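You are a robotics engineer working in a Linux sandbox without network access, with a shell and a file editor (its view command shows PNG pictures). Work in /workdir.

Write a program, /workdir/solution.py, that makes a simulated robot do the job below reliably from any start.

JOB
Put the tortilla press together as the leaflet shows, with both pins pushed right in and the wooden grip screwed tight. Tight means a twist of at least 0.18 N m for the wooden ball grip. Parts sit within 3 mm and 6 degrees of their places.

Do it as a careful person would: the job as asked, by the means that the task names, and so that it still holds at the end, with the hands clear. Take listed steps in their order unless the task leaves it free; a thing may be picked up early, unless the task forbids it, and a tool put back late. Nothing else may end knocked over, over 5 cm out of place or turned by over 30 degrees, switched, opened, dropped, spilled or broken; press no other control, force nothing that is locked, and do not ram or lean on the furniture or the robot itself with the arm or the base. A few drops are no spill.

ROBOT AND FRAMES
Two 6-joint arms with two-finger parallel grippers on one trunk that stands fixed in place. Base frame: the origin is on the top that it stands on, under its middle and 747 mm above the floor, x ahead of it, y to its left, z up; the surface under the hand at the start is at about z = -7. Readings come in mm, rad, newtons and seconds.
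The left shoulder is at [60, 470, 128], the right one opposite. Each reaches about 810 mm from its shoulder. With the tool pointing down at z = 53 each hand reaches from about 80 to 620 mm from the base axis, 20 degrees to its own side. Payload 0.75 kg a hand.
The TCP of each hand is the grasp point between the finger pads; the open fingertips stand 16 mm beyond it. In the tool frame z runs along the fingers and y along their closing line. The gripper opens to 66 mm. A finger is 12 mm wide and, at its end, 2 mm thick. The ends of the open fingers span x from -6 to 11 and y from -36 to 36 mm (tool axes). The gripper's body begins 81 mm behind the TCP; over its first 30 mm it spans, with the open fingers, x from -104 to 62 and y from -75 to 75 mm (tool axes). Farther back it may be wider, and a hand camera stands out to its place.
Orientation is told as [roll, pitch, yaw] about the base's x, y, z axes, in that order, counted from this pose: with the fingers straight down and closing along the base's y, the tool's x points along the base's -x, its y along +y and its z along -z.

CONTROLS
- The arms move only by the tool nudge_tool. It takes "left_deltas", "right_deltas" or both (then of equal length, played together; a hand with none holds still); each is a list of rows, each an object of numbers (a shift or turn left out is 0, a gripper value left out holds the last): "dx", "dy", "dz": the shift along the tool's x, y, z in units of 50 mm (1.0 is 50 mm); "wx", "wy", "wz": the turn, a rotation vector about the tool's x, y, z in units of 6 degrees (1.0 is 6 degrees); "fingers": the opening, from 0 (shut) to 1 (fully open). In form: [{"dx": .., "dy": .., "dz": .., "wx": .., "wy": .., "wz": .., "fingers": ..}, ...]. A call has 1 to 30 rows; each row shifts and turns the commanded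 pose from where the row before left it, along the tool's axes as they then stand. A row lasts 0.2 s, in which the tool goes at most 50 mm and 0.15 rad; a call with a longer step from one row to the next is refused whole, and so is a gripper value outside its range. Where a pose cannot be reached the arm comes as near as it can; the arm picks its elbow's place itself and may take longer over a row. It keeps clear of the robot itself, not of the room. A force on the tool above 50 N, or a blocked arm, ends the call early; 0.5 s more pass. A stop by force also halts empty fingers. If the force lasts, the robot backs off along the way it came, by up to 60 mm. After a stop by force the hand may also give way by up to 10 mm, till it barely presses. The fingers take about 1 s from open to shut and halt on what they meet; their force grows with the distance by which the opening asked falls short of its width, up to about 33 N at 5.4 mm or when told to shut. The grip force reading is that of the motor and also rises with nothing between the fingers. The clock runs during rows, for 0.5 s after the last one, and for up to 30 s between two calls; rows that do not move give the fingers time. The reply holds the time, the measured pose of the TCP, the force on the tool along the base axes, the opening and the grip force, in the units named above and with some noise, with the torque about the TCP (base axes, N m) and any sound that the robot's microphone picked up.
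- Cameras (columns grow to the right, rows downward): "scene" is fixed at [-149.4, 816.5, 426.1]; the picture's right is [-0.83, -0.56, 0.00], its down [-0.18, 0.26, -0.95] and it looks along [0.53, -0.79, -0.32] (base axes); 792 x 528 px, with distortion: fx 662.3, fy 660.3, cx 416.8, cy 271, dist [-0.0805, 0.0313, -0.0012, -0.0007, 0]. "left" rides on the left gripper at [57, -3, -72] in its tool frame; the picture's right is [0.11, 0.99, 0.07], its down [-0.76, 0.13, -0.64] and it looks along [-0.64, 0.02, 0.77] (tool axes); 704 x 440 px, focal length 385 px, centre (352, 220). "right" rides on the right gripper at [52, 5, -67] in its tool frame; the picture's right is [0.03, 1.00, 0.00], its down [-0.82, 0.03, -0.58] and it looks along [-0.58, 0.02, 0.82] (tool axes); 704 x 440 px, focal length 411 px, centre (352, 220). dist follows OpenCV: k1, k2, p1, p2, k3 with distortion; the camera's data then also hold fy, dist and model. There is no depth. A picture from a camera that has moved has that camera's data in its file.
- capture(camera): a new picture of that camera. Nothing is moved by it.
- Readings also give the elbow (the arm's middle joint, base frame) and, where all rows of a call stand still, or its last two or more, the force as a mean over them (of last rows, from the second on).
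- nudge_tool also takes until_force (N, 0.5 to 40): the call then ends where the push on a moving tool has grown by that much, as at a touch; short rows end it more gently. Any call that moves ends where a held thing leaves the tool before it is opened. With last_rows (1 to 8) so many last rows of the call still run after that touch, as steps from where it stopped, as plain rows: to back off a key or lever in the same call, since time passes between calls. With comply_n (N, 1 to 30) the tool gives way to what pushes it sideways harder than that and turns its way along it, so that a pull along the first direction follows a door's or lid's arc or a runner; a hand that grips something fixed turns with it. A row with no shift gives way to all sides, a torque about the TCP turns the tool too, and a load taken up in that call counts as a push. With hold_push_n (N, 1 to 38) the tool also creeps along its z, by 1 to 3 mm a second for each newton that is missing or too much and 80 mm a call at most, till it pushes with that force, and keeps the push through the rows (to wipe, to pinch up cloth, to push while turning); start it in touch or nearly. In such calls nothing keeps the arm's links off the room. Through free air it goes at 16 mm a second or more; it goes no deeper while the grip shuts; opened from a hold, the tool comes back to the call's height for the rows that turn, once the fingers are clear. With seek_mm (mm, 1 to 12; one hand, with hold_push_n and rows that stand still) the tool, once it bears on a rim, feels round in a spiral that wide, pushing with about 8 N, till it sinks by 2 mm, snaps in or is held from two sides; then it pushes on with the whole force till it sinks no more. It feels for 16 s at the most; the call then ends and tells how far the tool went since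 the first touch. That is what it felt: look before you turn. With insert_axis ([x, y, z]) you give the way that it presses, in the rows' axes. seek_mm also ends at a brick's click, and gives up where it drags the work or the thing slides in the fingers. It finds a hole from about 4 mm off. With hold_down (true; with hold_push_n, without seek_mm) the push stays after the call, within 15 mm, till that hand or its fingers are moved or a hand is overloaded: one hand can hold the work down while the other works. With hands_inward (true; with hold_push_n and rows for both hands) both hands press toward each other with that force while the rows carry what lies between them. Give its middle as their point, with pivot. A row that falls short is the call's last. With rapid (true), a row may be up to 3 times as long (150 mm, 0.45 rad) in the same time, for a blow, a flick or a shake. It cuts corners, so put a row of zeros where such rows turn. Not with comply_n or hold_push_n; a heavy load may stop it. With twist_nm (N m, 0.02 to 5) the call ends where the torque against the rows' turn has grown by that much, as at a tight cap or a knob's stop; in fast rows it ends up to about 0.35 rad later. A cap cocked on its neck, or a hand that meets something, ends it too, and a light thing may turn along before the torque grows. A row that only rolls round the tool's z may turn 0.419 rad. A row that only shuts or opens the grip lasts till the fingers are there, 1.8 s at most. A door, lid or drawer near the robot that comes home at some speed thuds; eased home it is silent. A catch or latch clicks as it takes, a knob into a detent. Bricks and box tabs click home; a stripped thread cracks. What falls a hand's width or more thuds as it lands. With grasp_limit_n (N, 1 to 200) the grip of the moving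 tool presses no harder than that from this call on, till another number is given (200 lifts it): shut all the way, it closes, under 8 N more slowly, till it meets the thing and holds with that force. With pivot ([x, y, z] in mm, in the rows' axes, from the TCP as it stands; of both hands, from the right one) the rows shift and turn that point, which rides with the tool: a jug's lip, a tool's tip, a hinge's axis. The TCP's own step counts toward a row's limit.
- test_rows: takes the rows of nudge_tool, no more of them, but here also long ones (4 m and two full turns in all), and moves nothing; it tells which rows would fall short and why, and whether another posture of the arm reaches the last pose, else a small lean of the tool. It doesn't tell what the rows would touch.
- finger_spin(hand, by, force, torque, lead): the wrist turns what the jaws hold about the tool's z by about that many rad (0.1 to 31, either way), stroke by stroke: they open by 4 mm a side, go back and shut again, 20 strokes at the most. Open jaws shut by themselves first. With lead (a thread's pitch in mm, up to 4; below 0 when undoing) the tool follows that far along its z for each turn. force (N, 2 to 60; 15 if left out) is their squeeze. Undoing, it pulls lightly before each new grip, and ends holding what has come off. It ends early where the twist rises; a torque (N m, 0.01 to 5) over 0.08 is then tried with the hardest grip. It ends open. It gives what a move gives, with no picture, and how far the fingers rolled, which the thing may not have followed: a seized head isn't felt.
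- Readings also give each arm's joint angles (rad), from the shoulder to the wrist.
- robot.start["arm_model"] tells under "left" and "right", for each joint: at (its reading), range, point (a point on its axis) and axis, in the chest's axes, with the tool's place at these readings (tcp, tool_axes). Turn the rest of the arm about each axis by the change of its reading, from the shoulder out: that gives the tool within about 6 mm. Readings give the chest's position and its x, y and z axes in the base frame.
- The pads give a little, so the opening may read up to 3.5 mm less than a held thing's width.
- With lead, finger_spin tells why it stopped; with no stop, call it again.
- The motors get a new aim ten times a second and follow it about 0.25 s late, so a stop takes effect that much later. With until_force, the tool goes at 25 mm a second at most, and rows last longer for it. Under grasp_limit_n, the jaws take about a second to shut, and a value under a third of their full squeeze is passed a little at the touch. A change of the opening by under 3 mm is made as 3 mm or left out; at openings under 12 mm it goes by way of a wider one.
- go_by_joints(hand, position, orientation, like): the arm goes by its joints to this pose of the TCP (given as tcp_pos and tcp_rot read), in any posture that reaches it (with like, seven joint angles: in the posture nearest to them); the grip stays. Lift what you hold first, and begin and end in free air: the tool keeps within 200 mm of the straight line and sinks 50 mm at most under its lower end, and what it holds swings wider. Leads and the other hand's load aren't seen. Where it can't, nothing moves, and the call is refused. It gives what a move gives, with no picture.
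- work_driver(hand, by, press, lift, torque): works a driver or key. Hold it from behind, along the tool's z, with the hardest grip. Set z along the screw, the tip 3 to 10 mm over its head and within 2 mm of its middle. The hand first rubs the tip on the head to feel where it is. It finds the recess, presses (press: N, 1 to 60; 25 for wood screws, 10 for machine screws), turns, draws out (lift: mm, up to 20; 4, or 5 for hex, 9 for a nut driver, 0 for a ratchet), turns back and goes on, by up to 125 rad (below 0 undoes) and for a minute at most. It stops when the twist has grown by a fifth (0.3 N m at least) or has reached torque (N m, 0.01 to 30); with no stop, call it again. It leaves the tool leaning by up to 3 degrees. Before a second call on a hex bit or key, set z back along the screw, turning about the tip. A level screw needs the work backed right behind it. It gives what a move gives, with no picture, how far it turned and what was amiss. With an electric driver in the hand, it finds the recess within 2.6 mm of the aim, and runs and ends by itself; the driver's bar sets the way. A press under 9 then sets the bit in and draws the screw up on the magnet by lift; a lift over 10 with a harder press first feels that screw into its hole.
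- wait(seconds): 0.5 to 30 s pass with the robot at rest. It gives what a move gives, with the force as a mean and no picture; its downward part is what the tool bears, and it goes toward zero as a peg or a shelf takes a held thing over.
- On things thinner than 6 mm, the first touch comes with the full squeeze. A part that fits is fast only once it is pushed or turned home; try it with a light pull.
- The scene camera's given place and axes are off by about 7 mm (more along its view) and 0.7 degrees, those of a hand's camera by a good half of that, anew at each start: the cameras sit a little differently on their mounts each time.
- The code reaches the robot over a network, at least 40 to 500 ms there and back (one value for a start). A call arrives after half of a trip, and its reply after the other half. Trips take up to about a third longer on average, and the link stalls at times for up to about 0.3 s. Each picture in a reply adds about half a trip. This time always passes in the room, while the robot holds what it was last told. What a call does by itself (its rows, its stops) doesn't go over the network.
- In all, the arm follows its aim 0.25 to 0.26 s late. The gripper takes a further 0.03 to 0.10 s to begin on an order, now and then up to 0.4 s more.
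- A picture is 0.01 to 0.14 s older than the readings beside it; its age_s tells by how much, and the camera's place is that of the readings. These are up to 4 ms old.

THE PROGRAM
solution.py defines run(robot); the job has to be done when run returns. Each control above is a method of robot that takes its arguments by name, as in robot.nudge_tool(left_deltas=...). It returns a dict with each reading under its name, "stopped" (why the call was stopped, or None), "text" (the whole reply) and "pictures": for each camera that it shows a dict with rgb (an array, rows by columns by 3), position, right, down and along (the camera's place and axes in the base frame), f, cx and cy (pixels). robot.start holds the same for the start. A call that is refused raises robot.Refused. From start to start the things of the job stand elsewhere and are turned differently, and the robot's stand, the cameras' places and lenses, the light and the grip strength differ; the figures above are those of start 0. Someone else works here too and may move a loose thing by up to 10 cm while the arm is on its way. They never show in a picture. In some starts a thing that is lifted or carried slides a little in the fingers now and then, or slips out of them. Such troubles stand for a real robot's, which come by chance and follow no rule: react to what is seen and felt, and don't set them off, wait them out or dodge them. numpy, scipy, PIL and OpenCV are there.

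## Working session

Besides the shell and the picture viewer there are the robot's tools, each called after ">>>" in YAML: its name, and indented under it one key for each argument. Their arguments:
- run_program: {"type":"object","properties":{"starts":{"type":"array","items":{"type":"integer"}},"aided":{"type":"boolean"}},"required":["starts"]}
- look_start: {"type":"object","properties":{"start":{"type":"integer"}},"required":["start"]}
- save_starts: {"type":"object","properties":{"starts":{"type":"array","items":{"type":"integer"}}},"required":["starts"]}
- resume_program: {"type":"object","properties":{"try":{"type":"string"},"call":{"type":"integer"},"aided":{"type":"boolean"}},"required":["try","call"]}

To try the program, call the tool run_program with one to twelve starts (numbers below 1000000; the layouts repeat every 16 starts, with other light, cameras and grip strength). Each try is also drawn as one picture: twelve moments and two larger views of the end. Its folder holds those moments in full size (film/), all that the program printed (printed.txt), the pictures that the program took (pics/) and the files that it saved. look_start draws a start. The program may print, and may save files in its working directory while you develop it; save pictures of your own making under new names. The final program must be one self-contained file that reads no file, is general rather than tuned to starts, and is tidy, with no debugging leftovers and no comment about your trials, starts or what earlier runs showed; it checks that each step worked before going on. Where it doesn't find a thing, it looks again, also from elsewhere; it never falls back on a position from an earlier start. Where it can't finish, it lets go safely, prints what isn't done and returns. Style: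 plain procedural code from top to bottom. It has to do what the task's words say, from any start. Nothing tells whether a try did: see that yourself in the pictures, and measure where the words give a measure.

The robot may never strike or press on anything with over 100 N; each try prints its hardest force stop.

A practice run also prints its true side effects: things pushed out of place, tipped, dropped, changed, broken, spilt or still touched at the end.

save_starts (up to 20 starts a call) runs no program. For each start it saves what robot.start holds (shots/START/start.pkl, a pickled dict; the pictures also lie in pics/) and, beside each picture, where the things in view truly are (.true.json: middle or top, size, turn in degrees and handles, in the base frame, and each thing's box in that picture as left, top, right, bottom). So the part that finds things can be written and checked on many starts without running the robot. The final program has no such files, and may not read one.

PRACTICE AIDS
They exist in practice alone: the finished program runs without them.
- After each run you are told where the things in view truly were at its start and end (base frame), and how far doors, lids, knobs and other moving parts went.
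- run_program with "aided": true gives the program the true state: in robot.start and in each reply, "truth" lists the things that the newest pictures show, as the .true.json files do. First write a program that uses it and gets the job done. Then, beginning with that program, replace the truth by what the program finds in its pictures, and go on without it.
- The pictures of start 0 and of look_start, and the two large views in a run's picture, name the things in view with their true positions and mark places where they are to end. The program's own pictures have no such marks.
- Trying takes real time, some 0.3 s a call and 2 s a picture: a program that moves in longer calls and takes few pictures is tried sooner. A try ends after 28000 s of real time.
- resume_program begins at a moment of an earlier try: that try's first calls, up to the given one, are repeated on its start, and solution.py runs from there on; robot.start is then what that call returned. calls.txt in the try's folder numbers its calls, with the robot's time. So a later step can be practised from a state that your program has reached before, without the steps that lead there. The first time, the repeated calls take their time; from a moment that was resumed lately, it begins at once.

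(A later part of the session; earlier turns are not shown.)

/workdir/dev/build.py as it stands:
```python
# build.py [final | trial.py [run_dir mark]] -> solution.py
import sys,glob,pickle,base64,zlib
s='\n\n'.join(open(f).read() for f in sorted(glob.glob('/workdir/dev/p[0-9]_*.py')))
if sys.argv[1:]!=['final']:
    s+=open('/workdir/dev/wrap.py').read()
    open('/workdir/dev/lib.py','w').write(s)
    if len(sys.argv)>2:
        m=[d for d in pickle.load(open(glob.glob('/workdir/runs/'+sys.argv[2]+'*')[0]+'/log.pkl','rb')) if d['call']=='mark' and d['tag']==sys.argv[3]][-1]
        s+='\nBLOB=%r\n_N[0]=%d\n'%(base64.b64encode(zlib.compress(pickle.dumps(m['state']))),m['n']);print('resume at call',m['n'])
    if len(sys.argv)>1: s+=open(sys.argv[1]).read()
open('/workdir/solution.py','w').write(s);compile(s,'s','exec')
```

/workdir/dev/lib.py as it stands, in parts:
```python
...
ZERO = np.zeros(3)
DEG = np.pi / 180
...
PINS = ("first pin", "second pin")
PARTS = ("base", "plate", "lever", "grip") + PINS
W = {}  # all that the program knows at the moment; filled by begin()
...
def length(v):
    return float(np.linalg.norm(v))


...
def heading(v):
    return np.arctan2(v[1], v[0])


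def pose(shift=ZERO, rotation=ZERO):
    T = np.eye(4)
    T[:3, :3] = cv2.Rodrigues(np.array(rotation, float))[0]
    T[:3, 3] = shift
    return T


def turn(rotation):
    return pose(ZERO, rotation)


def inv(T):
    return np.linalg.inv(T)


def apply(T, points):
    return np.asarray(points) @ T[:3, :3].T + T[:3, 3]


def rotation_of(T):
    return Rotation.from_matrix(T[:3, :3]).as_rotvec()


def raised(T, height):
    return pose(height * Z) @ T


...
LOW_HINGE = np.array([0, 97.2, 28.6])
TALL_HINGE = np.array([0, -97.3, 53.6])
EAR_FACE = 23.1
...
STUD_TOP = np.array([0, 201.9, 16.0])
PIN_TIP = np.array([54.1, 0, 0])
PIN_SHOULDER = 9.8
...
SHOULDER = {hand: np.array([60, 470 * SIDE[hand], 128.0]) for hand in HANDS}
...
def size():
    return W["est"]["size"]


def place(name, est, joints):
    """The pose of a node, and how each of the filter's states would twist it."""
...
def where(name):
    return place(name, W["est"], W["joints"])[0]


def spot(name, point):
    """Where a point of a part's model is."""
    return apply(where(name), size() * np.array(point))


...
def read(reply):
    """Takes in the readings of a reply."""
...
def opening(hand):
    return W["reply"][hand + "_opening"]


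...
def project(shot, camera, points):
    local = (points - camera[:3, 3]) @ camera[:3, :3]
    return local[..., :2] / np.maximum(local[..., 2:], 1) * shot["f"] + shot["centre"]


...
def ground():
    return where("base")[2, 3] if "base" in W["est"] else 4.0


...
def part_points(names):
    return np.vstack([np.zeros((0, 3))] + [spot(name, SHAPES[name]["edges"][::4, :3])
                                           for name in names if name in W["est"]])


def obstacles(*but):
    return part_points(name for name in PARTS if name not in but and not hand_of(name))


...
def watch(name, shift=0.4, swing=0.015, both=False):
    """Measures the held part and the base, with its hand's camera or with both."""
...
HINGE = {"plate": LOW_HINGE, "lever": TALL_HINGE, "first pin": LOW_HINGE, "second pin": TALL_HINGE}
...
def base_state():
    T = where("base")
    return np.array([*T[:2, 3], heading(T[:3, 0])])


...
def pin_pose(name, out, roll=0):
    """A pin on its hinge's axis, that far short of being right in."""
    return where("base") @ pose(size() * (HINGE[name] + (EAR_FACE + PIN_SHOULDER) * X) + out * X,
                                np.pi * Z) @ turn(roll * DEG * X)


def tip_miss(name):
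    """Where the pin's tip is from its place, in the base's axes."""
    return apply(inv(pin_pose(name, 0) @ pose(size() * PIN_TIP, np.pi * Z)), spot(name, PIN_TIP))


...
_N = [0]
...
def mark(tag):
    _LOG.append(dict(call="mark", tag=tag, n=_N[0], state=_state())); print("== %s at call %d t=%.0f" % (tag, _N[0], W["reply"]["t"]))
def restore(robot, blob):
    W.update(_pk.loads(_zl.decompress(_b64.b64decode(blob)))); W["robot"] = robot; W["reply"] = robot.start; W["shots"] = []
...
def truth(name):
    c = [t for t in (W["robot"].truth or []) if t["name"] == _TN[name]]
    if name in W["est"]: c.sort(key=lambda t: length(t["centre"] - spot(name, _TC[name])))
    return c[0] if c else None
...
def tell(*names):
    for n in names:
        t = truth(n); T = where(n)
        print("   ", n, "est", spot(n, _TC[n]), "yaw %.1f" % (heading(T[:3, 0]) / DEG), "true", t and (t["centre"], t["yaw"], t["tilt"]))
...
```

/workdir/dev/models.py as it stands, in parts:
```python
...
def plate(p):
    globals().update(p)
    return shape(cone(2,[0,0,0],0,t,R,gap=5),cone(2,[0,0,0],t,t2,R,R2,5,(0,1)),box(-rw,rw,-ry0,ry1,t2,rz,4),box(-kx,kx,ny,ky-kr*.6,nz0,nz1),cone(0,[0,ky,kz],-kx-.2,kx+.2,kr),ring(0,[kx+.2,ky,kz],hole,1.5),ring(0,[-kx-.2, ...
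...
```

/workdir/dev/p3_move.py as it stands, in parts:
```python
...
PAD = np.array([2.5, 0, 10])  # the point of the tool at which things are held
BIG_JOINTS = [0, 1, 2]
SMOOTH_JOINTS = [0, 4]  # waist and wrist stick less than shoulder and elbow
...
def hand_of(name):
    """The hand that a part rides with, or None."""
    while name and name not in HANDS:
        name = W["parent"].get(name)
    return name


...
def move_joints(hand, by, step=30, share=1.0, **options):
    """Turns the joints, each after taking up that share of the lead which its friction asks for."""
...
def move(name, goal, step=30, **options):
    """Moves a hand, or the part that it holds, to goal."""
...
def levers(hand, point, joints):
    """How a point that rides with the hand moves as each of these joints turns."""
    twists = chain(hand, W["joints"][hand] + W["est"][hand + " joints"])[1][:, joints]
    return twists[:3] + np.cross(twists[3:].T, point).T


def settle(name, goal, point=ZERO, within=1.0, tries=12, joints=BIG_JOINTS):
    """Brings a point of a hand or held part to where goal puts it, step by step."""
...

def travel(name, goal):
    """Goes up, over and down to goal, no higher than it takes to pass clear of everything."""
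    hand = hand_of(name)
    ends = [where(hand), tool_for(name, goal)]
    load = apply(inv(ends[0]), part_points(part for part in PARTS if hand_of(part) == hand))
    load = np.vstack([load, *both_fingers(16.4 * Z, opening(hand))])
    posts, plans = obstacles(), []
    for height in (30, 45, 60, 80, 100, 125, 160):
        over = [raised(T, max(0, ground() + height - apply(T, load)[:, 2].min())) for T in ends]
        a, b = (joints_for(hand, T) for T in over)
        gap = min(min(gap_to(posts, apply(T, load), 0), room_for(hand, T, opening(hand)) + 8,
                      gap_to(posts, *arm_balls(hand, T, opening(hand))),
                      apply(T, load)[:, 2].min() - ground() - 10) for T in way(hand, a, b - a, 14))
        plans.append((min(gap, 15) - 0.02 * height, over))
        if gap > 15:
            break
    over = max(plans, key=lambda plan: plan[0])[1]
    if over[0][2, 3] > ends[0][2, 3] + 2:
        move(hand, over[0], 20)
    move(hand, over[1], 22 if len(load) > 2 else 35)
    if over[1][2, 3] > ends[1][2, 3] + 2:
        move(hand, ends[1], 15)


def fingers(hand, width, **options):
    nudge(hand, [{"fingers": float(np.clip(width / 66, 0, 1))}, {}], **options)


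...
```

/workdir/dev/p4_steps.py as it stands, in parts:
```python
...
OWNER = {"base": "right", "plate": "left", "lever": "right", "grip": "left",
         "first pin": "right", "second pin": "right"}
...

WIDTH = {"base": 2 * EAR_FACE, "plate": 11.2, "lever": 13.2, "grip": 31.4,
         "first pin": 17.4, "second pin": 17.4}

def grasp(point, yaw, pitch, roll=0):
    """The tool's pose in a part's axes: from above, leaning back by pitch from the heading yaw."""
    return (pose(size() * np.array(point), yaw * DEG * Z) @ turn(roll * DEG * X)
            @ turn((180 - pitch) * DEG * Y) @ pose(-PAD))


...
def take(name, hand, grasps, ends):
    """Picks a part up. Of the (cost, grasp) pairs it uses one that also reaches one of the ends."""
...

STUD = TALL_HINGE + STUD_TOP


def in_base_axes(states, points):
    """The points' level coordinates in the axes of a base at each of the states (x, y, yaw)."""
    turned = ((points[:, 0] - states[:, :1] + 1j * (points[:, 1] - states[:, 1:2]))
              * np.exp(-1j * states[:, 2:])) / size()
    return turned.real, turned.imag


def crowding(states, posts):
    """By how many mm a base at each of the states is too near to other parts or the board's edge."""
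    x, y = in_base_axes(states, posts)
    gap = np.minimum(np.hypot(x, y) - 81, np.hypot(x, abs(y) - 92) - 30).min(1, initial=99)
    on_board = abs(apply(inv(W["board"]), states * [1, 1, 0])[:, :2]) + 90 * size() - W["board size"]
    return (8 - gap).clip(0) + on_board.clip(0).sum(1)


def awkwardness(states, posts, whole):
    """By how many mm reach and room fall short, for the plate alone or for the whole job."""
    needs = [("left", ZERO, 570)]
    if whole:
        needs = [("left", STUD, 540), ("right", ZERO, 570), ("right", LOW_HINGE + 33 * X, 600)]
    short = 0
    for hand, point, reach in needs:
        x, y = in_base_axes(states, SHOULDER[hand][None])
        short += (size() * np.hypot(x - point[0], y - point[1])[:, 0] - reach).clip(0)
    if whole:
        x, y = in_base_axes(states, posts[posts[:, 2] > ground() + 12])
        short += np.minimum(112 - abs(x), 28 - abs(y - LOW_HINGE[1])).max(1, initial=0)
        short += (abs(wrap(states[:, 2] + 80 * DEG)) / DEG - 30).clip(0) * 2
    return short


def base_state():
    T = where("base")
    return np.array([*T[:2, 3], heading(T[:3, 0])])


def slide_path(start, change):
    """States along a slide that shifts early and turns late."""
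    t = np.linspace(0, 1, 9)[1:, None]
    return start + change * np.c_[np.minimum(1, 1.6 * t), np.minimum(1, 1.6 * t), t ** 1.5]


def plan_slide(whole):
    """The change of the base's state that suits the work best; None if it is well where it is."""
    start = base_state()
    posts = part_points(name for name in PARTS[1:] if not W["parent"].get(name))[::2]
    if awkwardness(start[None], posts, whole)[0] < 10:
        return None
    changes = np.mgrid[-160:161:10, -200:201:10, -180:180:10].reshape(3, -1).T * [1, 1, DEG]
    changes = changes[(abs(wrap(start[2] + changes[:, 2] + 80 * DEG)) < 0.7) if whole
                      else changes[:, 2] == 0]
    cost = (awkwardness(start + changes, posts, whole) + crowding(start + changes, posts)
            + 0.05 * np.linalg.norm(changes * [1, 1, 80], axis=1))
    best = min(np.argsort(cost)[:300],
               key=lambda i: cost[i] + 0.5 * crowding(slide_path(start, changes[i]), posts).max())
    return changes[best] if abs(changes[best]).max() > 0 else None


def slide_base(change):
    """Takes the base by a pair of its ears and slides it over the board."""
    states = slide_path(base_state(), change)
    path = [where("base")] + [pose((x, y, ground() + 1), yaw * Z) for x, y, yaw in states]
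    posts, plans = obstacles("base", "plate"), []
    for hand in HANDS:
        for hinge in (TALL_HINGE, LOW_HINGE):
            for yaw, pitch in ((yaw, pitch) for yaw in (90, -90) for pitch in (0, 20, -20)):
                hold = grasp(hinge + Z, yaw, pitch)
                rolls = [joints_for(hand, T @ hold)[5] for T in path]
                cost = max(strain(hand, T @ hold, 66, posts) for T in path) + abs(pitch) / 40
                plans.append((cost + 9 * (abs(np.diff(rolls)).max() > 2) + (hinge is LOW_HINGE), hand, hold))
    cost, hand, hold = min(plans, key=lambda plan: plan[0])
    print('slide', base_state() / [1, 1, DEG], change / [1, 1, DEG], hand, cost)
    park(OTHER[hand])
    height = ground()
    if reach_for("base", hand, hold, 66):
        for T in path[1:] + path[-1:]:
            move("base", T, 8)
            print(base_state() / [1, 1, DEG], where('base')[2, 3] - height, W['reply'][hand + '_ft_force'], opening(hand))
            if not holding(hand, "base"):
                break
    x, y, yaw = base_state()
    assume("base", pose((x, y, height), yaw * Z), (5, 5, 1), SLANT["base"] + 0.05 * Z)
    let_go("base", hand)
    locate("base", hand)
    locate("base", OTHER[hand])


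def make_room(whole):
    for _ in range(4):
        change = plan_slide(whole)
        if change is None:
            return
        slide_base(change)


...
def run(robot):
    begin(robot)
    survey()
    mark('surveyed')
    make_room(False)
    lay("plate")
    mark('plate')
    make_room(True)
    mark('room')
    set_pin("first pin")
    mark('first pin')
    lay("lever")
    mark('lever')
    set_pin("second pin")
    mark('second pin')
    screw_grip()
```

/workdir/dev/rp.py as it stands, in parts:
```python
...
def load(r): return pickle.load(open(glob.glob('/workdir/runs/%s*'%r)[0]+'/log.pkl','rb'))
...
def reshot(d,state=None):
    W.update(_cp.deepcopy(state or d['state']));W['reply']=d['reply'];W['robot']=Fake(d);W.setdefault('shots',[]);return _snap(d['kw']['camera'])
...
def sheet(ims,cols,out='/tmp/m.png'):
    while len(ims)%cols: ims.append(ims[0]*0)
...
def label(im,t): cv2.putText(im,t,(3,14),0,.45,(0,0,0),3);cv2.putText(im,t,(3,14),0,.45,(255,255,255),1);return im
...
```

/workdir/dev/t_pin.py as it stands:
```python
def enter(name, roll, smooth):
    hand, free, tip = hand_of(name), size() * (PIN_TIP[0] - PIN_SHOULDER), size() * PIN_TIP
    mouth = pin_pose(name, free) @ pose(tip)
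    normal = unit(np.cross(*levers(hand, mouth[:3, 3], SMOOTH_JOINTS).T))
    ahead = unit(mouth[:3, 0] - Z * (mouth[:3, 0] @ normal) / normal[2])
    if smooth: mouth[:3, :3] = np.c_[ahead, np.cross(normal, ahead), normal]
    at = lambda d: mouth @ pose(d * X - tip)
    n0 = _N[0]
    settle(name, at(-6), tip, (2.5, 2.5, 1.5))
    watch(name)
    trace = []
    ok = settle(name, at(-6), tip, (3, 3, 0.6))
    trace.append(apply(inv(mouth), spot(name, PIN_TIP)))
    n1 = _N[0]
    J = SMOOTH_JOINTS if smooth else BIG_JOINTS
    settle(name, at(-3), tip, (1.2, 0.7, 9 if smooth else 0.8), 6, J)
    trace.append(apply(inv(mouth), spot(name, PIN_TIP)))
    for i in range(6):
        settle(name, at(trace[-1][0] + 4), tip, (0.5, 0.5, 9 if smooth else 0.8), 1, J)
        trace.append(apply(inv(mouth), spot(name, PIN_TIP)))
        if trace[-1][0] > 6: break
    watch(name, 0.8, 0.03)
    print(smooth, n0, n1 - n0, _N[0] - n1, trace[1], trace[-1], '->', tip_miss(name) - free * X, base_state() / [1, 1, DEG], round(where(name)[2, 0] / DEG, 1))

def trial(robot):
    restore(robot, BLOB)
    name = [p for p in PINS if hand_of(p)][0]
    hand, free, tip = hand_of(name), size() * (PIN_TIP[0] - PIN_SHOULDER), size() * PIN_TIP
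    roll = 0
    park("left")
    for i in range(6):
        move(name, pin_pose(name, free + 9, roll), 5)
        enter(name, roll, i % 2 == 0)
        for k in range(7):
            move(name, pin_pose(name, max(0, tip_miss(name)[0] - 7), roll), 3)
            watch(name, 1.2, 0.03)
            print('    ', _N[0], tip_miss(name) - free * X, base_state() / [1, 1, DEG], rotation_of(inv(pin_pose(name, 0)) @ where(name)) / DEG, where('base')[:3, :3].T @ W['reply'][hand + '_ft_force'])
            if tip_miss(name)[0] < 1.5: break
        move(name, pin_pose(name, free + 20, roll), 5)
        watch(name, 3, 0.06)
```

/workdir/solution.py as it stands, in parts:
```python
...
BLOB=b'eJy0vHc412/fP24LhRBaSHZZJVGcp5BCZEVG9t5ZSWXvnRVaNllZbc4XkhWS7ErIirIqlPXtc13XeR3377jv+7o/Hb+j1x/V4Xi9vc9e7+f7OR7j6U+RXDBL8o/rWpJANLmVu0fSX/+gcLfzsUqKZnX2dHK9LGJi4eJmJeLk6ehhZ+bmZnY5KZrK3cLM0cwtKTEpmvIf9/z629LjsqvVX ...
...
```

```bash
cd /workdir
python3 - <<'EOF'
s=open('dev/p3_move.py').read()
s=s.replace('''def travel(''','''def bear(hand, force):
    """Winds up or eases the soft joints until the fingers push with about that force."""
    arms = levers(hand, apply(where(hand), PAD), range(6))
    move_joints(hand, arms.T @ (force + W["reply"][hand + "_ft_force"]) / STIFFNESS, 6, 0)
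    W["lead"][hand] = np.zeros(6)


def travel(''').replace('''BIG_JOINTS = ''','''STIFFNESS = 1000 * np.array([43, 265, 227, 78, 37, 30])  # N mm per rad
BIG_JOINTS = ''',1)
open('dev/p3_move.py','w').write(s)
s=open('dev/t_pin.py').read()
s=s[:s.index('def trial')]+'''
def fo(h): return where('base')[:3, :3].T @ W['reply'][h + '_ft_force']
def trial(robot):
    restore(robot, BLOB)
    name = [p for p in PINS if hand_of(p)][0]
    hand, free, tip = hand_of(name), size() * (PIN_TIP[0] - PIN_SHOULDER), size() * PIN_TIP
    roll = 0
    at = spot("base", (-32, 32, 26.5))
    goal = pose(at, heading(at - SHOULDER["left"]) * Z) @ turn(160 * DEG * Y) @ pose((0, 0, -16.4))
    fingers("left", 14)
    travel("left", raised(goal, 12))
    settle("left", raised(goal, 1), 16 * Z, (3, 3, 3), 3)
    tipl = lambda: apply(inv(where("base")) @ where("left"), 16.4 * Z)
    print(tipl(), fo("left"))
    for _ in range(2):
        bear("left", -25 * Z)
        print(tipl(), fo("left"))
    watch(name, 1.2, 0.03)
    mark("held down")
    for i in range(2):
        move(name, pin_pose(name, free + 9, roll), 5)
        enter(name, roll, i % 2 == 0)
        for k in range(14):
            move(name, pin_pose(name, tip_miss(name)[0] - 7, roll), 3)
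            watch(name, 1.2, 0.03)
            print('    ', _N[0], tip_miss(name) - free * X, base_state() / [1, 1, DEG], rotation_of(inv(pin_pose(name, 0)) @ where(name)) / DEG, fo(hand), fo("left"))
            if tip_miss(name)[0] < 1.5: break
        bear(hand, ZERO); print(fo(hand), tip_miss(name))
        move(name, pin_pose(name, free + 30, roll), 5)
        watch(name, 3, 0.06)
        print(fo(hand), tip_miss(name))
'''
open('dev/t_pin.py','w').write(s)
EOF
python3 dev/build.py dev/t_pin.py 021_start0 "observer"
```

```text
resume at call 157
```

>>> resume_program:
  try: "021_start0"
  call: 157
  aided: true

```text
start 0: the program ran to its end; ended at 473 s after 95 calls; force stops 0; side effects: press plate is still touched; press pin0 is still touched; picture: runs/023_start0/film.png
truly, at the start (base frame, mm): tortilla press base middle [298.0, -46.0, 34.0], turned -80.0 degrees; press top plate middle [251.0, 152.0, 15.0], turned 121.0 degrees; hinge pin middle [330.0, -316.0, 17.0], turned -80.0 degrees; press lever middle [335.0, -199.0, 22.0], turned 102.0 degrees; hinge pin middle [422.0, -388.0, 11.0], turned -157.0 degrees; wooden ball grip middle [351.0, 332.0, 20.0], turned -158.0 degrees; green drying board middle [313.0, -43.0, 5.0], turned -80.0 degrees
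truly, at the end (base frame, mm): tortilla press base middle [329.0, -41.0, 34.0], turned -63.0 degrees; press top plate middle [336.0, -45.0, 34.0], turned -58.0 degrees; hinge pin middle [440.0, -38.0, 33.0], turned -56.0 degrees; press lever middle [336.0, -197.0, 22.0], turned 102.0 degrees; hinge pin middle [424.0, -389.0, 11.0], turned -157.0 degrees; wooden ball grip middle [351.0, 333.0, 20.0], turned -158.0 degrees; green drying board middle [313.0, -42.0, 5.0], turned -80.0 degrees; tortilla press leaflet middle [567.0, 38.0, 125.0], turned -80.0 degrees
    199 [-11.4   0.4   1.2] [302.4 -41.4 -64.6] [ 0.3 -1.7 -0.4] [15.8 -8.3  2.3] [-3.8  0.8 28. ]
     201 [-12.1   0.6   0.5] [304.9 -40.7 -61.5] [-1.  -0.9 -4.4] [12.7 -4.9  0. ] [-1.8  0.2 24.9]
     203 [-11.5   0.4   1. ] [305.3 -40.3 -60.8] [ 0.5 -0.6 -0.6] [15.3 -9.3  1.4] [-3.9  0.7 27.8]
  [205] not seen: base 0.10
     205 [-25.    3.    0.5] [305.3 -40.3 -60.8] [-1.1 -0.4 -0.7] [12.2 -2.4 -0.9] [-6.6 -0.5 29.2]
  [207] not seen: base 0.13
     207 [-25.4   3.4   1.3] [305.3 -40.3 -60.8] [-0.5 -0.7 -0.7] [12.9 -2.2 -1.4] [-2.9  0.2 25.1]
[-4.5 -2.7  2.4] [22.9  0.6  0.4]
  [210] not seen: base 0.00
[-0.8  8.1 -0.2] [99.3  4.2 -8.5]
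False 211 2 8 [-4.   0.4  0.3] [8.8 1.  0.9] -> [-4.6  0.9 -0.6] [302.9 -40.6 -59. ] -1.5
     223 [-4.8  0.7 -1.3] [303.2 -40.7 -58.9] [-0.3  1.8 -0.2] [ 7.3 -7.8  0.4] [ 0.7 -1.3 23.7]
     225 [-5.7  0.7  0.6] [302.9 -40.5 -58.9] [ 0.3 -1.6 -0. ] [ 6.8 -3.4  0.8] [ 0.4 -0.2 24.9]
     227 [-5.9  0.6 -0.3] [303.  -40.5 -58.9] [0.6 0.5 0. ] [  9.  -11.    1.8] [-0.2  0.5 24. ]
     229 [-6.1  0.7  0. ] [303.3 -40.1 -58.6] [ 0.  -1.4  0.4] [6.  4.8 2. ] [-0.2  0.4 24.9]
     231 [-6.6  0.7 -0.9] [303.4 -39.9 -58.4] [ 0.2  0.4 -0. ] [ 14.2 -13.9  -0.2] [-2.4  0.9 23.8]
     233 [-6.6  0.7 -1. ] [303.4 -39.7 -58.4] [ 0.3  0.6 -0.2] [ 14.9 -16.3   0.6] [-2.7  0.5 23.7]
     235 [-6.3  0.6 -0.4] [303.5 -39.2 -58.2] [ 0.2  0.2 -0.4] [12.  -2.3 -0.1] [-4.3  0.4 24.9]
     237 [-6.4  0.6 -0.5] [304.2 -38.7 -57.6] [ 0.   0.2 -0.8] [ 18.7 -18.5   0.2] [-6.9  0.3 25.3]
     239 [-6.6  0.6 -0.4] [304.9 -38.2 -57.3] [ 0.3 -0.2 -1. ] [ 18.7 -13.6   0.9] [-7.5 -1.7 24.7]
     241 [-6.8  0.8 -0.9] [306.  -37.2 -56.6] [ 0.3  0.1 -1.2] [ 24.1 -21.8   1. ] [-10.9  -0.6  25.1]
     243 [-6.5  0.7 -0.4] [306.8 -36.6 -56.2] [-0.  -0.3 -0.4] [ 24.3 -22.3   1.6] [-12.2   0.5  26.8]
  [244] right hand out of reach, approached as far as the arm can: row 1 (row 1: the arm would meet the other arm; short by 3.0 mm and 0.017 rad)
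     245 [-6.6  0.7 -0.2] [306.8 -36.7 -56.1] [-0.  -0.6 -0.3] [ 23.1 -19.8   0.7] [-11.2   1.4  25.1]
  [246] stopped in row 3 (right hand): the arm was blocked (hand on the other arm); the commanded pose is now the measured one
     247 [-6.4  0.3  0.8] [307.6 -37.1 -55.9] [ 0.4 -0.2 -0.8] [  3.2 -10.1  -1.3] [-3.5  0.5  5.1]
     249 [-6.6  0.4  0.6] [307.8 -37.  -55.7] [ 0.6 -0.3 -0.9] [2.6 2.8 6.7] [-3.3  1.   1.8]
[-0.5 -5.2  0.9] [37.1  3.   3.2]
[-8.5  7.7 -1.8] [46.4 -1.5 -0.3]
== end at call 252 t=472
cpu 5 s
```

```bash
cd /workdir; head -12 runs/023_start0/printed.txt
```

```text
[-31.4  30.5  30.2] [-10.7  -6.    8.2]
[-38.   24.   28.3] [ 4.6  2.3 25.7]
[-38.5  23.9  28.4] [-2.8  0.3 22.6]
== held down at call 166 t=358
True 167 4 8 [-2.2 -0.3  0.7] [ 5.1 -2.  -1.4] -> [-5.   0.8  0.4] [288.4 -46.4 -80.5] 1.8
     181 [-5.5  0.6  0.9] [288.7 -46.2 -80.1] [ 0.1 -5.4  0.1] [11.9 -8.5  0.9] [-0.7  1.5 25.3]
     183 [-10.6   0.7   0.4] [289.1 -46.2 -79.8] [ 0.   0.  -0.7] [13.2 -9.1 -0.3] [-1.   1.  25.4]
     185 [-11.5   0.9   0.2] [292.2 -46.  -77. ] [-0.1  1.1 -3.5] [ 13.7 -10.    1.1] [-2.3  1.1 26.4]
     187 [-11.1   0.7   0.4] [292.8 -45.2 -76.1] [-0.2 -0.2 -1.3] [ 14.  -10.    3.1] [-2.7  1.5 26.4]
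     189 [-11.4   0.7   0.8] [294.6 -44.6 -74.3] [ 0.5 -0.8 -2.4] [ 13.2 -10.2   1.3] [-1.3  1.1 25.9]
     191 [-11.8   0.6   1.1] [297.1 -43.9 -71.7] [-0.2 -0.7 -3.1] [13.1 -7.6  1.8] [-2.5  2.2 23.7]
     193 [-11.9   0.7   1.1] [299.4 -43.6 -68.7] [-0.6 -0.4 -3.8] [13.2 -7.9  1.1] [-2.   1.  23.9]
```

```bash
cd /workdir; cat > dev/o_mouth.py <<'EOF'
from rp import *
ims=[]
for a in sys.argv[1:]:
  r,ns=a.split(':');ns=list(map(int,ns.split(',')))
  for d in load(r):
    if d['call']=='capture' and d['n'] in ns:
        s=reshot(d);f=d['fits'][-1];est=f['est'];W['parent']=f['parent'];p=[g['name'] for g in d['fits'] if g['name'] in PINS][0]
        cam=place(s['hand']+' camera',est,s['joints'])[0];T=place('base',est,s['joints'])[0]
        c=project(s,cam,apply(T,est['size']*(HINGE[p]+EAR_FACE*X)));k=s['f']/length(apply(T,est['size']*(HINGE[p]+EAR_FACE*X))-cam[:3,3])
        u,v=np.meshgrid(np.linspace(11,-11,300),np.linspace(13,-11,330))
        im=cv2.remap(np.float32(cv2.imdecode(d['picture']['rgb'],1)),np.float32(c+k*np.dstack([u,v])),None,cv2.INTER_CUBIC).clip(0,255)
        ims.append(label(np.ascontiguousarray(((im[:,:,::-1]/im.max())**.45*255).astype(np.uint8)),'%s:%d'%(r,d['n'])))
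sheet(ims,4)
EOF
cd dev; python3 o_mouth.py 023_start0:179,181,183,185,223,229,241,249 014_start18:188,190,275,277
```

```text
(no output)
```

View /tmp/m.png

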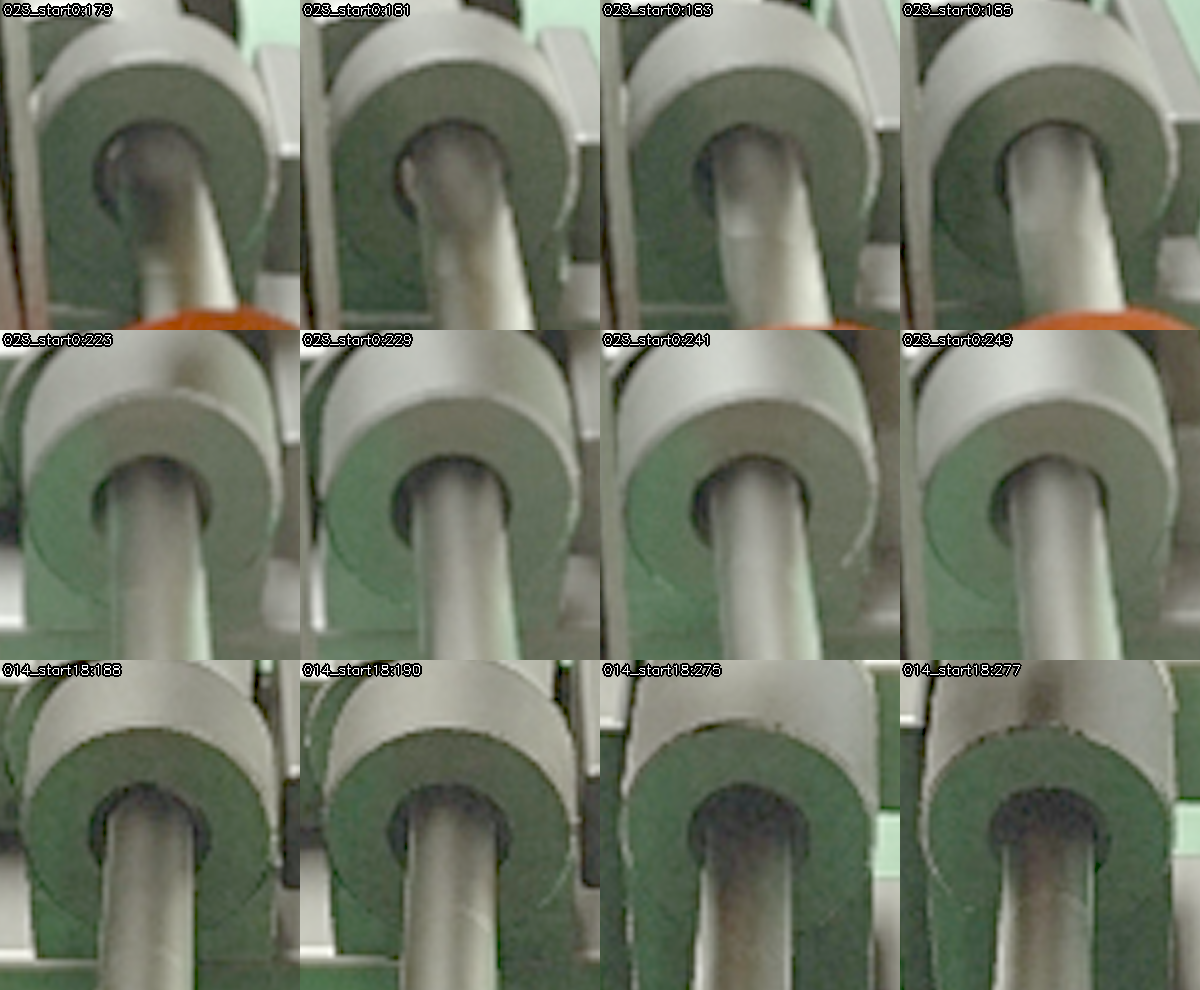

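```bash
cd /workdir
python3 - <<'EOF'
s=open('dev/p4_steps.py').read()
s=s.replace('WIDTH = {"base": 2 * EAR_FACE,','WIDTH = {"base": 49,').replace('"first pin": 17.4, "second pin": 17.4','"first pin": 17.8, "second pin": 17.8')
a=s.index('def awkwardness');b=s.index('def base_state')
s=s[:a]+'''def awkwardness(states, posts, name):
    """By how many mm reach and room fall short for fitting a part. A pin has to go in along the
    arm's reach, for only then does the arm give way sideways."""
    point, reach = REACH[name]
    x, y = (v[:, 0] - p for v, p in zip(in_base_axes(states, SHOULDER[OWNER[name]][None]), point))
    short = (size() * np.hypot(x, y) - reach).clip(0)
    if name in PINS:
        short += 3 * (abs(np.arctan2(y, x)) / DEG - 11).clip(0)
    if name in ("first pin", "grip"):
        turned = states[:, 2] - heading(W["board"][:3, 0])
        ahead = apply(inv(W["board"]), states * [1, 1, 0])[:, 0] - size() * point[1] * np.sin(turned)
        short += 0.7 * (ahead + 30 - W["board size"][0]).clip(0)
    if name == "first pin":
        x, y = in_base_axes(states, posts[posts[:, 2] > ground() + 12])
        short += np.minimum(112 - abs(x), 28 - abs(y - LOW_HINGE[1])).max(1, initial=0)
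    return short


'''+s[b:]
s=s.replace('''STUD = TALL_HINGE + STUD_TOP
''','''# The steps in their order: the point of the base that the hand works at, and how far off it may be.
REACH = {"plate": (ZERO, 560), "first pin": (LOW_HINGE + 33 * X, 590), "lever": (ZERO, 560),
         "second pin": (TALL_HINGE + 33 * X, 590), "grip": (TALL_HINGE + STUD_TOP, 540)}
''')
a=s.index('def plan_slide');b=s.index('def slide_base')
s=s[:a]+'''def plan_slide(name):
    """The change of the base's state that suits this step and the next; None if none is needed."""
    start, later = base_state(), list(REACH)[list(REACH).index(name):]
    posts = part_points(part for part in later if not hand_of(part))[::2]
    if awkwardness(start[None], posts, name)[0] < 12:
        return None
    changes = np.mgrid[-160:161:10, -200:201:10, -180:180:5].reshape(3, -1).T * [1, 1, DEG]
    cost = lambda posts: (crowding(start + changes, posts)
                          + 0.05 * np.linalg.norm(changes * [1, 1, 80], axis=1)
                          + sum(0.5 ** i * awkwardness(start + changes, posts, part)
                                for i, part in enumerate(later[:1 if name == "plate" else 5])))
    changes = changes[np.argsort(cost(posts[:0]))[:6000]]
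    cost = cost(posts)
    best = min(np.argsort(cost)[:400],
               key=lambda i: cost[i] + 0.5 * crowding(slide_path(start, changes[i]), posts).max())
    return changes[best] if length(changes[best] * [1, 1, 100]) > 12 else None


'''+s[b:]
s=s.replace('''def make_room(whole):
    for _ in range(4):
        change = plan_slide(whole)''','''def make_room(name):
    for _ in range(4):
        change = plan_slide(name)''')
s=s.replace('grasp(hinge + Z, yaw, pitch)','grasp(hinge + Z - X, yaw, pitch)').replace('obstacles("base", "plate"), []','obstacles("base", *(name for name in PARTS if W["parent"].get(name))), []')
s=s.replace('''                break
    x, y, yaw = base_state()''','''                break
        bear(hand, ZERO)
        print(base_state() / [1, 1, DEG], where('base')[2, 3] - height, W['reply'][hand + '_ft_force'], opening(hand))
    x, y, yaw = base_state()''').replace('path[1:] + path[-1:]:','path[1:] + path[-1:] * 2:')
s=s.replace('make_room(False)','make_room("plate")').replace('make_room(True)','make_room("first pin")')
open('dev/p4_steps.py','w').write(s)
s=open('dev/t_pin.py').read()
s=s[:s.index('def trial')]+'''
def trial(robot):
    restore(robot, BLOB)
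    make_room("first pin")
    tell("base", "plate")
    mark("room")
    name, hand = "first pin", "right"
    grasps = [(abs(pitch - 20) / 15, grasp((-1, 0, 0), 0, pitch)) for pitch in (12, 20, 28)]
    take(name, hand, grasps, [pin_pose(name, 0, roll) for roll in (0, 25, -25)])
    travel(name, raised(pin_pose(name, 60), 3))
    watch(name, 1.5, 0.04)
    mark("ready")
'''
open('dev/t_pin.py','w').write(s)
EOF
python3 dev/build.py dev/t_pin.py 014_start0 "plate"
```

```text
resume at call 59
```

>>> resume_program:
  try: "014_start0"
  call: 59
  aided: true

```text
start 0: the program ran to its end; ended at 230 s after 51 calls; force stops 0; side effects: press pin0 is still touched; picture: runs/024_start0/film.png
truly, at the start (base frame, mm): tortilla press base middle [298.0, -46.0, 34.0], turned -80.0 degrees; press top plate middle [251.0, 152.0, 15.0], turned 121.0 degrees; hinge pin middle [330.0, -316.0, 17.0], turned -80.0 degrees; press lever middle [335.0, -199.0, 22.0], turned 102.0 degrees; hinge pin middle [422.0, -388.0, 11.0], turned -157.0 degrees; wooden ball grip middle [351.0, 332.0, 20.0], turned -158.0 degrees; green drying board middle [313.0, -43.0, 5.0], turned -80.0 degrees
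truly, at the end (base frame, mm): tortilla press base middle [258.0, 47.0, 34.0], turned -112.0 degrees; press top plate middle [271.0, 42.0, 34.0], turned -112.0 degrees; hinge pin middle [324.0, -53.0, 37.0], turned -112.0 degrees; press lever middle [334.0, -197.0, 22.0], turned 102.0 degrees; hinge pin middle [422.0, -390.0, 11.0], turned -157.0 degrees; wooden ball grip middle [350.0, 333.0, 20.0], turned -158.0 degrees; green drying board middle [311.0, -41.0, 5.0], turned -80.0 degrees; tortilla press leaflet middle [567.0, 38.0, 125.0], turned -80.0 degrees
slide [286.2 -45.9 -79.9] [-40.  90. -30.] left 0.0
[277.9 -33.1 -82.1] 0.25682342032225947 [3.9, -12.7, -0.8] 50.0
[268.1  -9.8 -84.2] -0.485215027738473 [2.8, -10.9, -1.8] 50.2
[261.2   7.3 -86.9] -0.2572188251024379 [3.7, -11.2, -0.7] 50.4
[253.1  28.1 -90.2] 0.3739457513176383 [3.4, -9.4, -2.5] 50.4
[246.1  46.1 -94.8] 0.6331347646236942 [4.1, -8.4, -3.8] 50.2
[246.4  47.6 -98.1] 0.7648479971260436 [2.2, -6.8, -2.9] 50.2
[ 244.8   45.  -104.3] 1.5047045376539536 [-0.3, -5.2, -2.1] 50.0
[ 246.6   45.9 -109.9] 1.1064895592840607 [0.5, -6.7, 0.1] 49.8
[ 246.7   45.8 -110. ] 1.094367077836015 [-0.5, 9.1, -0.1] 49.8
[ 246.8   45.8 -110. ] 1.105368500523415 [-0.9, 10.2, 0.6] 49.8
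[ 244.6   50.9 -111. ] -0.19057531845394848 [1.5, -2.5, -0.8] 50.0
    base est [247.2  49.3  35.5] yaw -112.1 true ([258.0, 47.0, 34.0], -112.0, 0)
    plate est [259.2  42.9  37.1] yaw -111.5 true ([272.0, 43.0, 34.0], -112.0, 0)
== room at call 93 t=193
== ready at call 110 t=229
== end at call 110 t=229
cpu 3 s
```

```bash
cd /workdir; python3 - <<'EOF'
s=open('dev/t_pin.py').read()
s=s[:s.index('def trial')].replace('for i in range(6):','for i in range(3):').replace('trace[-1][0] > 6:','trace[-1][0] > 2.5:')+'''
def trial(robot):
    restore(robot, BLOB)
    name = [p for p in PINS if hand_of(p)][0]
    hand, free, tip = hand_of(name), size() * (PIN_TIP[0] - PIN_SHOULDER), size() * PIN_TIP
    roll = 0
    for i in range(8):
        move(name, pin_pose(name, free + 9, roll), 5)
        enter(name, roll, i % 2 == 0)
        o = []
        for k in range(5):
            move(name, pin_pose(name, max(0, tip_miss(name)[0] - 6), roll), 3)
            watch(name, 1.2, 0.03)
            o.append(tip_miss(name) - free * X)
            if o[-1][0] < -18 or k > 1 and o[-1][0] > o[-3][0] - 2: break
        print('     ', _N[0], *o, base_state() / [1, 1, DEG])
        move(name, pin_pose(name, free + 20, roll), 5)
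        watch(name, 3, 0.06)
'''
open('dev/t_pin.py','w').write(s)
EOF
python3 dev/build.py dev/t_pin.py 024_start0 "ready"
```

```text
resume at call 110
```

>>> resume_program:
  try: "024_start0"
  call: 110
  aided: true

```text
start 0: the program ran to its end; ended at 463 s after 182 calls; force stops 0; side effects: press pin0 is still touched; picture: runs/025_start0/film.png
truly, at the start (base frame, mm): tortilla press base middle [298.0, -46.0, 34.0], turned -80.0 degrees; press top plate middle [251.0, 152.0, 15.0], turned 121.0 degrees; hinge pin middle [330.0, -316.0, 17.0], turned -80.0 degrees; press lever middle [335.0, -199.0, 22.0], turned 102.0 degrees; hinge pin middle [422.0, -388.0, 11.0], turned -157.0 degrees; wooden ball grip middle [351.0, 332.0, 20.0], turned -158.0 degrees; green drying board middle [313.0, -43.0, 5.0], turned -80.0 degrees
truly, at the end (base frame, mm): tortilla press base middle [256.0, 35.0, 34.0], turned -119.0 degrees; press top plate middle [268.0, 29.0, 34.0], turned -119.0 degrees; hinge pin middle [319.0, -56.0, 33.0], turned -113.0 degrees; press lever middle [334.0, -197.0, 22.0], turned 102.0 degrees; wooden ball grip middle [350.0, 334.0, 20.0], turned -158.0 degrees; green drying board middle [312.0, -41.0, 5.0], turned -80.0 degrees; tortilla press leaflet middle [567.0, 38.0, 125.0], turned -80.0 degrees
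True 111 3 4 [-3.8 -0.3 -0.3] [ 3.7  0.2 -0.5] -> [-3.2 -0.3  1.7] [ 247.8   49.1 -112.5] 2.2
      124 [-3.4 -0.   0.3] [-4.3  0.2 -0. ] [-4.6  0.4  0.1] [ 250.8   53.4 -108.7]
False 127 4 7 [-3.3 -0.2  0.5] [ 4.1 -0.   0.3] -> [-3.7  0.1  0.5] [ 250.1   51.3 -110. ] 1.0
      144 [-4.1  0.5  0. ] [-4.3  0.4  0.3] [-4.3  0.5  0.1] [ 253.    57.4 -105.8]
True 147 5 5 [-2.   0.4 -0.7] [ 3.2 -1.3 -1.2] -> [-3.5  0.4  0.7] [ 250.6   51.2 -110.3] 2.1
      163 [-4.4  0.7  0.2] [-4.5  0.6  0.3] [-5.2  0.4  0.3] [ 253.4   56.7 -106.1]
False 166 6 8 [-0.9 -1.2  1.7] [ 2.9 -1.8  1.6] -> [-4.2 -0.   0.7] [ 253.8   48.7 -111.6] 2.0
      186 [-5.   0.3  0.1] [-5.3  0.3  0.2] [-5.6  0.3  0.2] [ 257.9   54.  -106.4]
True 189 6 10 [-2.8 -1.8 -1. ] [ 3.9 -1.2 -1.6] -> [-4.8 -0.2  0.8] [ 257.4   46.8 -112.4] 2.9
      211 [-5.6 -0.2  0.3] [-5.9 -0.1  0.4] [-6.1 -0.1  0.2] [ 259.3   54.3 -106.9]
False 214 18 9 [-3.8 -0.2 -0.9] [ 3.2 -1.7  1.4] -> [-5.9 -0.   0.6] [ 255.3   46.4 -114. ] 0.8
      247 [-6.2  0.3  0.3] [-6.1  0.3  0.3] [-6.6  0.4  0.2] [ 259.5   50.3 -109.4]
True 250 4 9 [-3.5 -1.6 -2.1] [ 2.8 -1.7 -3.8] -> [-5.5  0.1 -0.3] [ 259.    41.9 -116. ] 4.3
      269 [-6.3  0.1 -0.3] [-7.   0.2 -0.4] [-7.1  0.1 -0.2] [ 261.8   47.7 -110.8]
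False 272 7 5 [-4.   0.5 -0.8] [ 3.6 -1.2 -2.2] -> [-6.3  0.2 -1.3] [ 259.1   39.5 -118.2] 3.9
      290 [-7.5  0.5 -0.3] [-7.5  0.4 -0.6] [-7.9  0.5 -0.6] [ 264.1   42.8 -112.9]
== end at call 292 t=462
cpu 8 s
```

```bash
cd /workdir; python3 - <<'EOF'
import sys;sys.path.insert(0,'dev')
from rp import *
for d in load('025_start0'):
    if d['call']=='capture' and d['n'] in (120,124,126,144,146,163,186,211,247,269,290,292):
        e=d['fits'][-1]['est'];t=[t for t in d['truth'] if 'pin' in t['name'] and t['centre'][1]>-200][0];b=[t for t in d['truth'] if 'base' in t['name']][0]
        B=pose(b['centre'],b['yaw']*DEG*Z)
        print(d['n'],round(e['size'],4),e['first pin'][:3,3],e['right camera'][:3,3],'true rel',apply(inv(B),t['centre']),t['yaw']-b['yaw'],[round(f['q'],2) for f in d['fits']])
EOF
python3 dev/rp.py 0.65 025_start0:124,126,290,292
```

```text
120 0.9914 [1.4 0.  9.2] [ 56.6  10.3 -66. ] true rel [51.3 97.3 -4. ] 0.0 [0.47, 0.4]
124 0.9915 [ 1.1 -0.1  9.5] [ 56.6  10.3 -66. ] true rel [50.7 96.4 -4. ] -3.0 [0.46, 0.41]
126 0.9916 [ 1.1 -0.   9.6] [ 56.6  10.3 -66. ] true rel [64.4 97.9  1. ] 1.0 [0.52, 0.38]
144 0.9918 [ 1.  -0.   9.6] [ 56.6  10.3 -66. ] true rel [50.8 96.4 -3. ] -2.0 [0.49, 0.41]
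146 0.9919 [ 1.1 -0.   9.6] [ 56.6  10.3 -66. ] true rel [ 51.7 100.7  -1. ] 5.0 [0.5, 0.41]
163 0.9922 [ 1.  -0.1  9.7] [ 56.6  10.2 -66. ] true rel [51.  95.5 -3. ] -3.0 [0.48, 0.39]
186 0.9934 [ 0.9 -0.1  9.9] [ 56.6  10.2 -66. ] true rel [49.4 96.3 -3. ] -2.0 [0.47, 0.4]
211 0.9941 [ 1.1 -0.1 10. ] [ 56.6  10.2 -66. ] true rel [50.6 95.7 -3. ] -3.0 [0.5, 0.41]
247 0.9949 [ 2.8 -0.2 10.1] [ 56.6  10.2 -66. ] true rel [50.1 95.1 -3. ] -3.0 [0.47, 0.39]
269 0.9957 [ 2.8 -0.3 10.3] [ 56.6  10.2 -66. ] true rel [49.3 95.6 -3. ] -2.0 [0.46, 0.41]
290 0.9966 [ 2.6 -0.4 10.8] [ 56.7  10.1 -66. ] true rel [48.9 95.2 -3. ] -3.0 [0.47, 0.4]
292 0.9967 [ 2.8 -0.3 10.5] [ 56.7  10.1 -66. ] true rel [49.  99.2 -1. ] 6.0 [0.44, 0.42]
```

View /tmp/m.png

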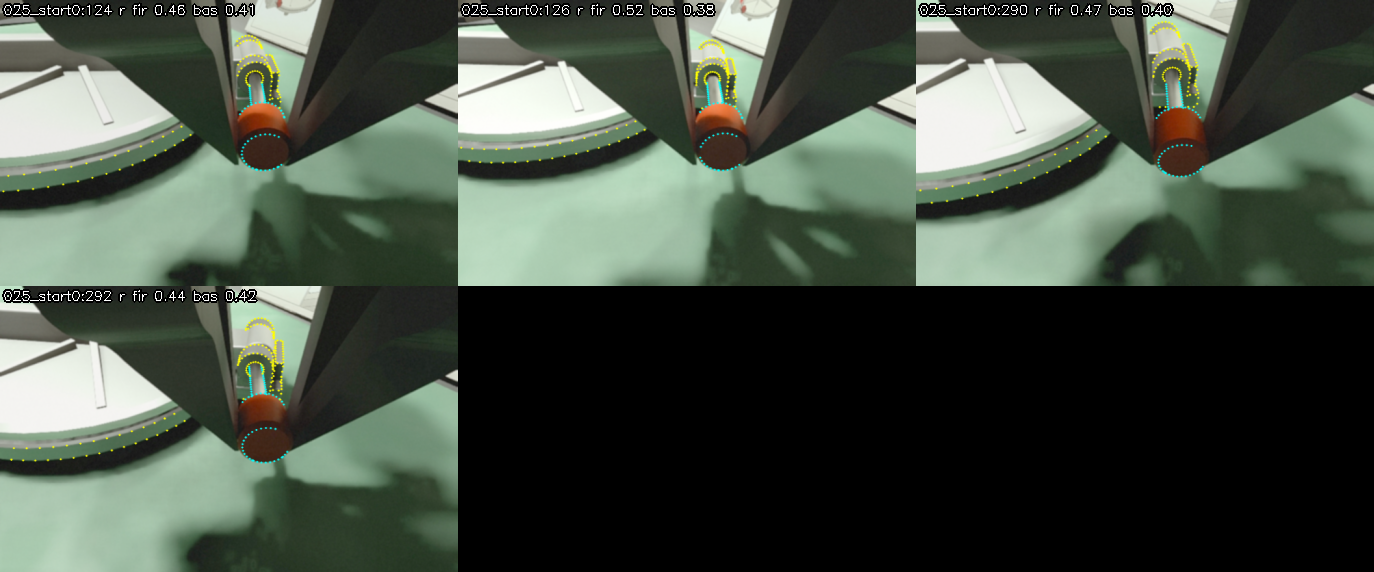

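```bash
cd /workdir
python3 - <<'EOF'
s=open('dev/t_pin.py').read()
s=s[:s.index('def trial')]+'''
def rel():
    t, b, p = truth("first pin"), truth("base"), truth("plate"); B = inv(pose(b["centre"], b["yaw"] * DEG * Z))
    return apply(B, t["centre"]) - [54.7, 97, -2.6], apply(B, p["centre"])[:2] - [0, 13.5]
def trial(robot):
    restore(robot, BLOB)
    name = [p for p in PINS if hand_of(p)][0]
    hand, free, tip = hand_of(name), size() * (PIN_TIP[0] - PIN_SHOULDER), size() * PIN_TIP
    roll = 0
    at = spot("base", (-22, 40, 26.5))
    goal = pose(at, heading(at - SHOULDER["left"]) * Z) @ turn(165 * DEG * Y) @ pose((0, 0, -16.4))
    fingers("left", 14)
    travel("left", raised(goal, 12))
    settle("left", raised(goal, 1), 16 * Z, (3, 3, 3), 3)
    tipl = lambda: apply(inv(where("base")) @ where("left"), 16.4 * Z)
    print(tipl(), fo("left"))
    for _ in range(2):
        bear("left", -30 * Z)
        print(tipl(), fo("left"))
    watch(name, 1.2, 0.03)
    mark("held down")
    for k in range(16):
        move(name, pin_pose(name, tip_miss(name)[0] - 4, roll), 3)
        watch(name, 1.2, 0.03)
        print(_N[0], tip_miss(name) - free * X, base_state() / [1, 1, DEG], fo(hand), *rel())
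        if tip_miss(name)[0] < 1.5: break
'''
open('dev/t_pin.py','w').write(s)
EOF
python3 dev/build.py dev/t_pin.py 025_start0 "end"
```

```text
resume at call 292
```

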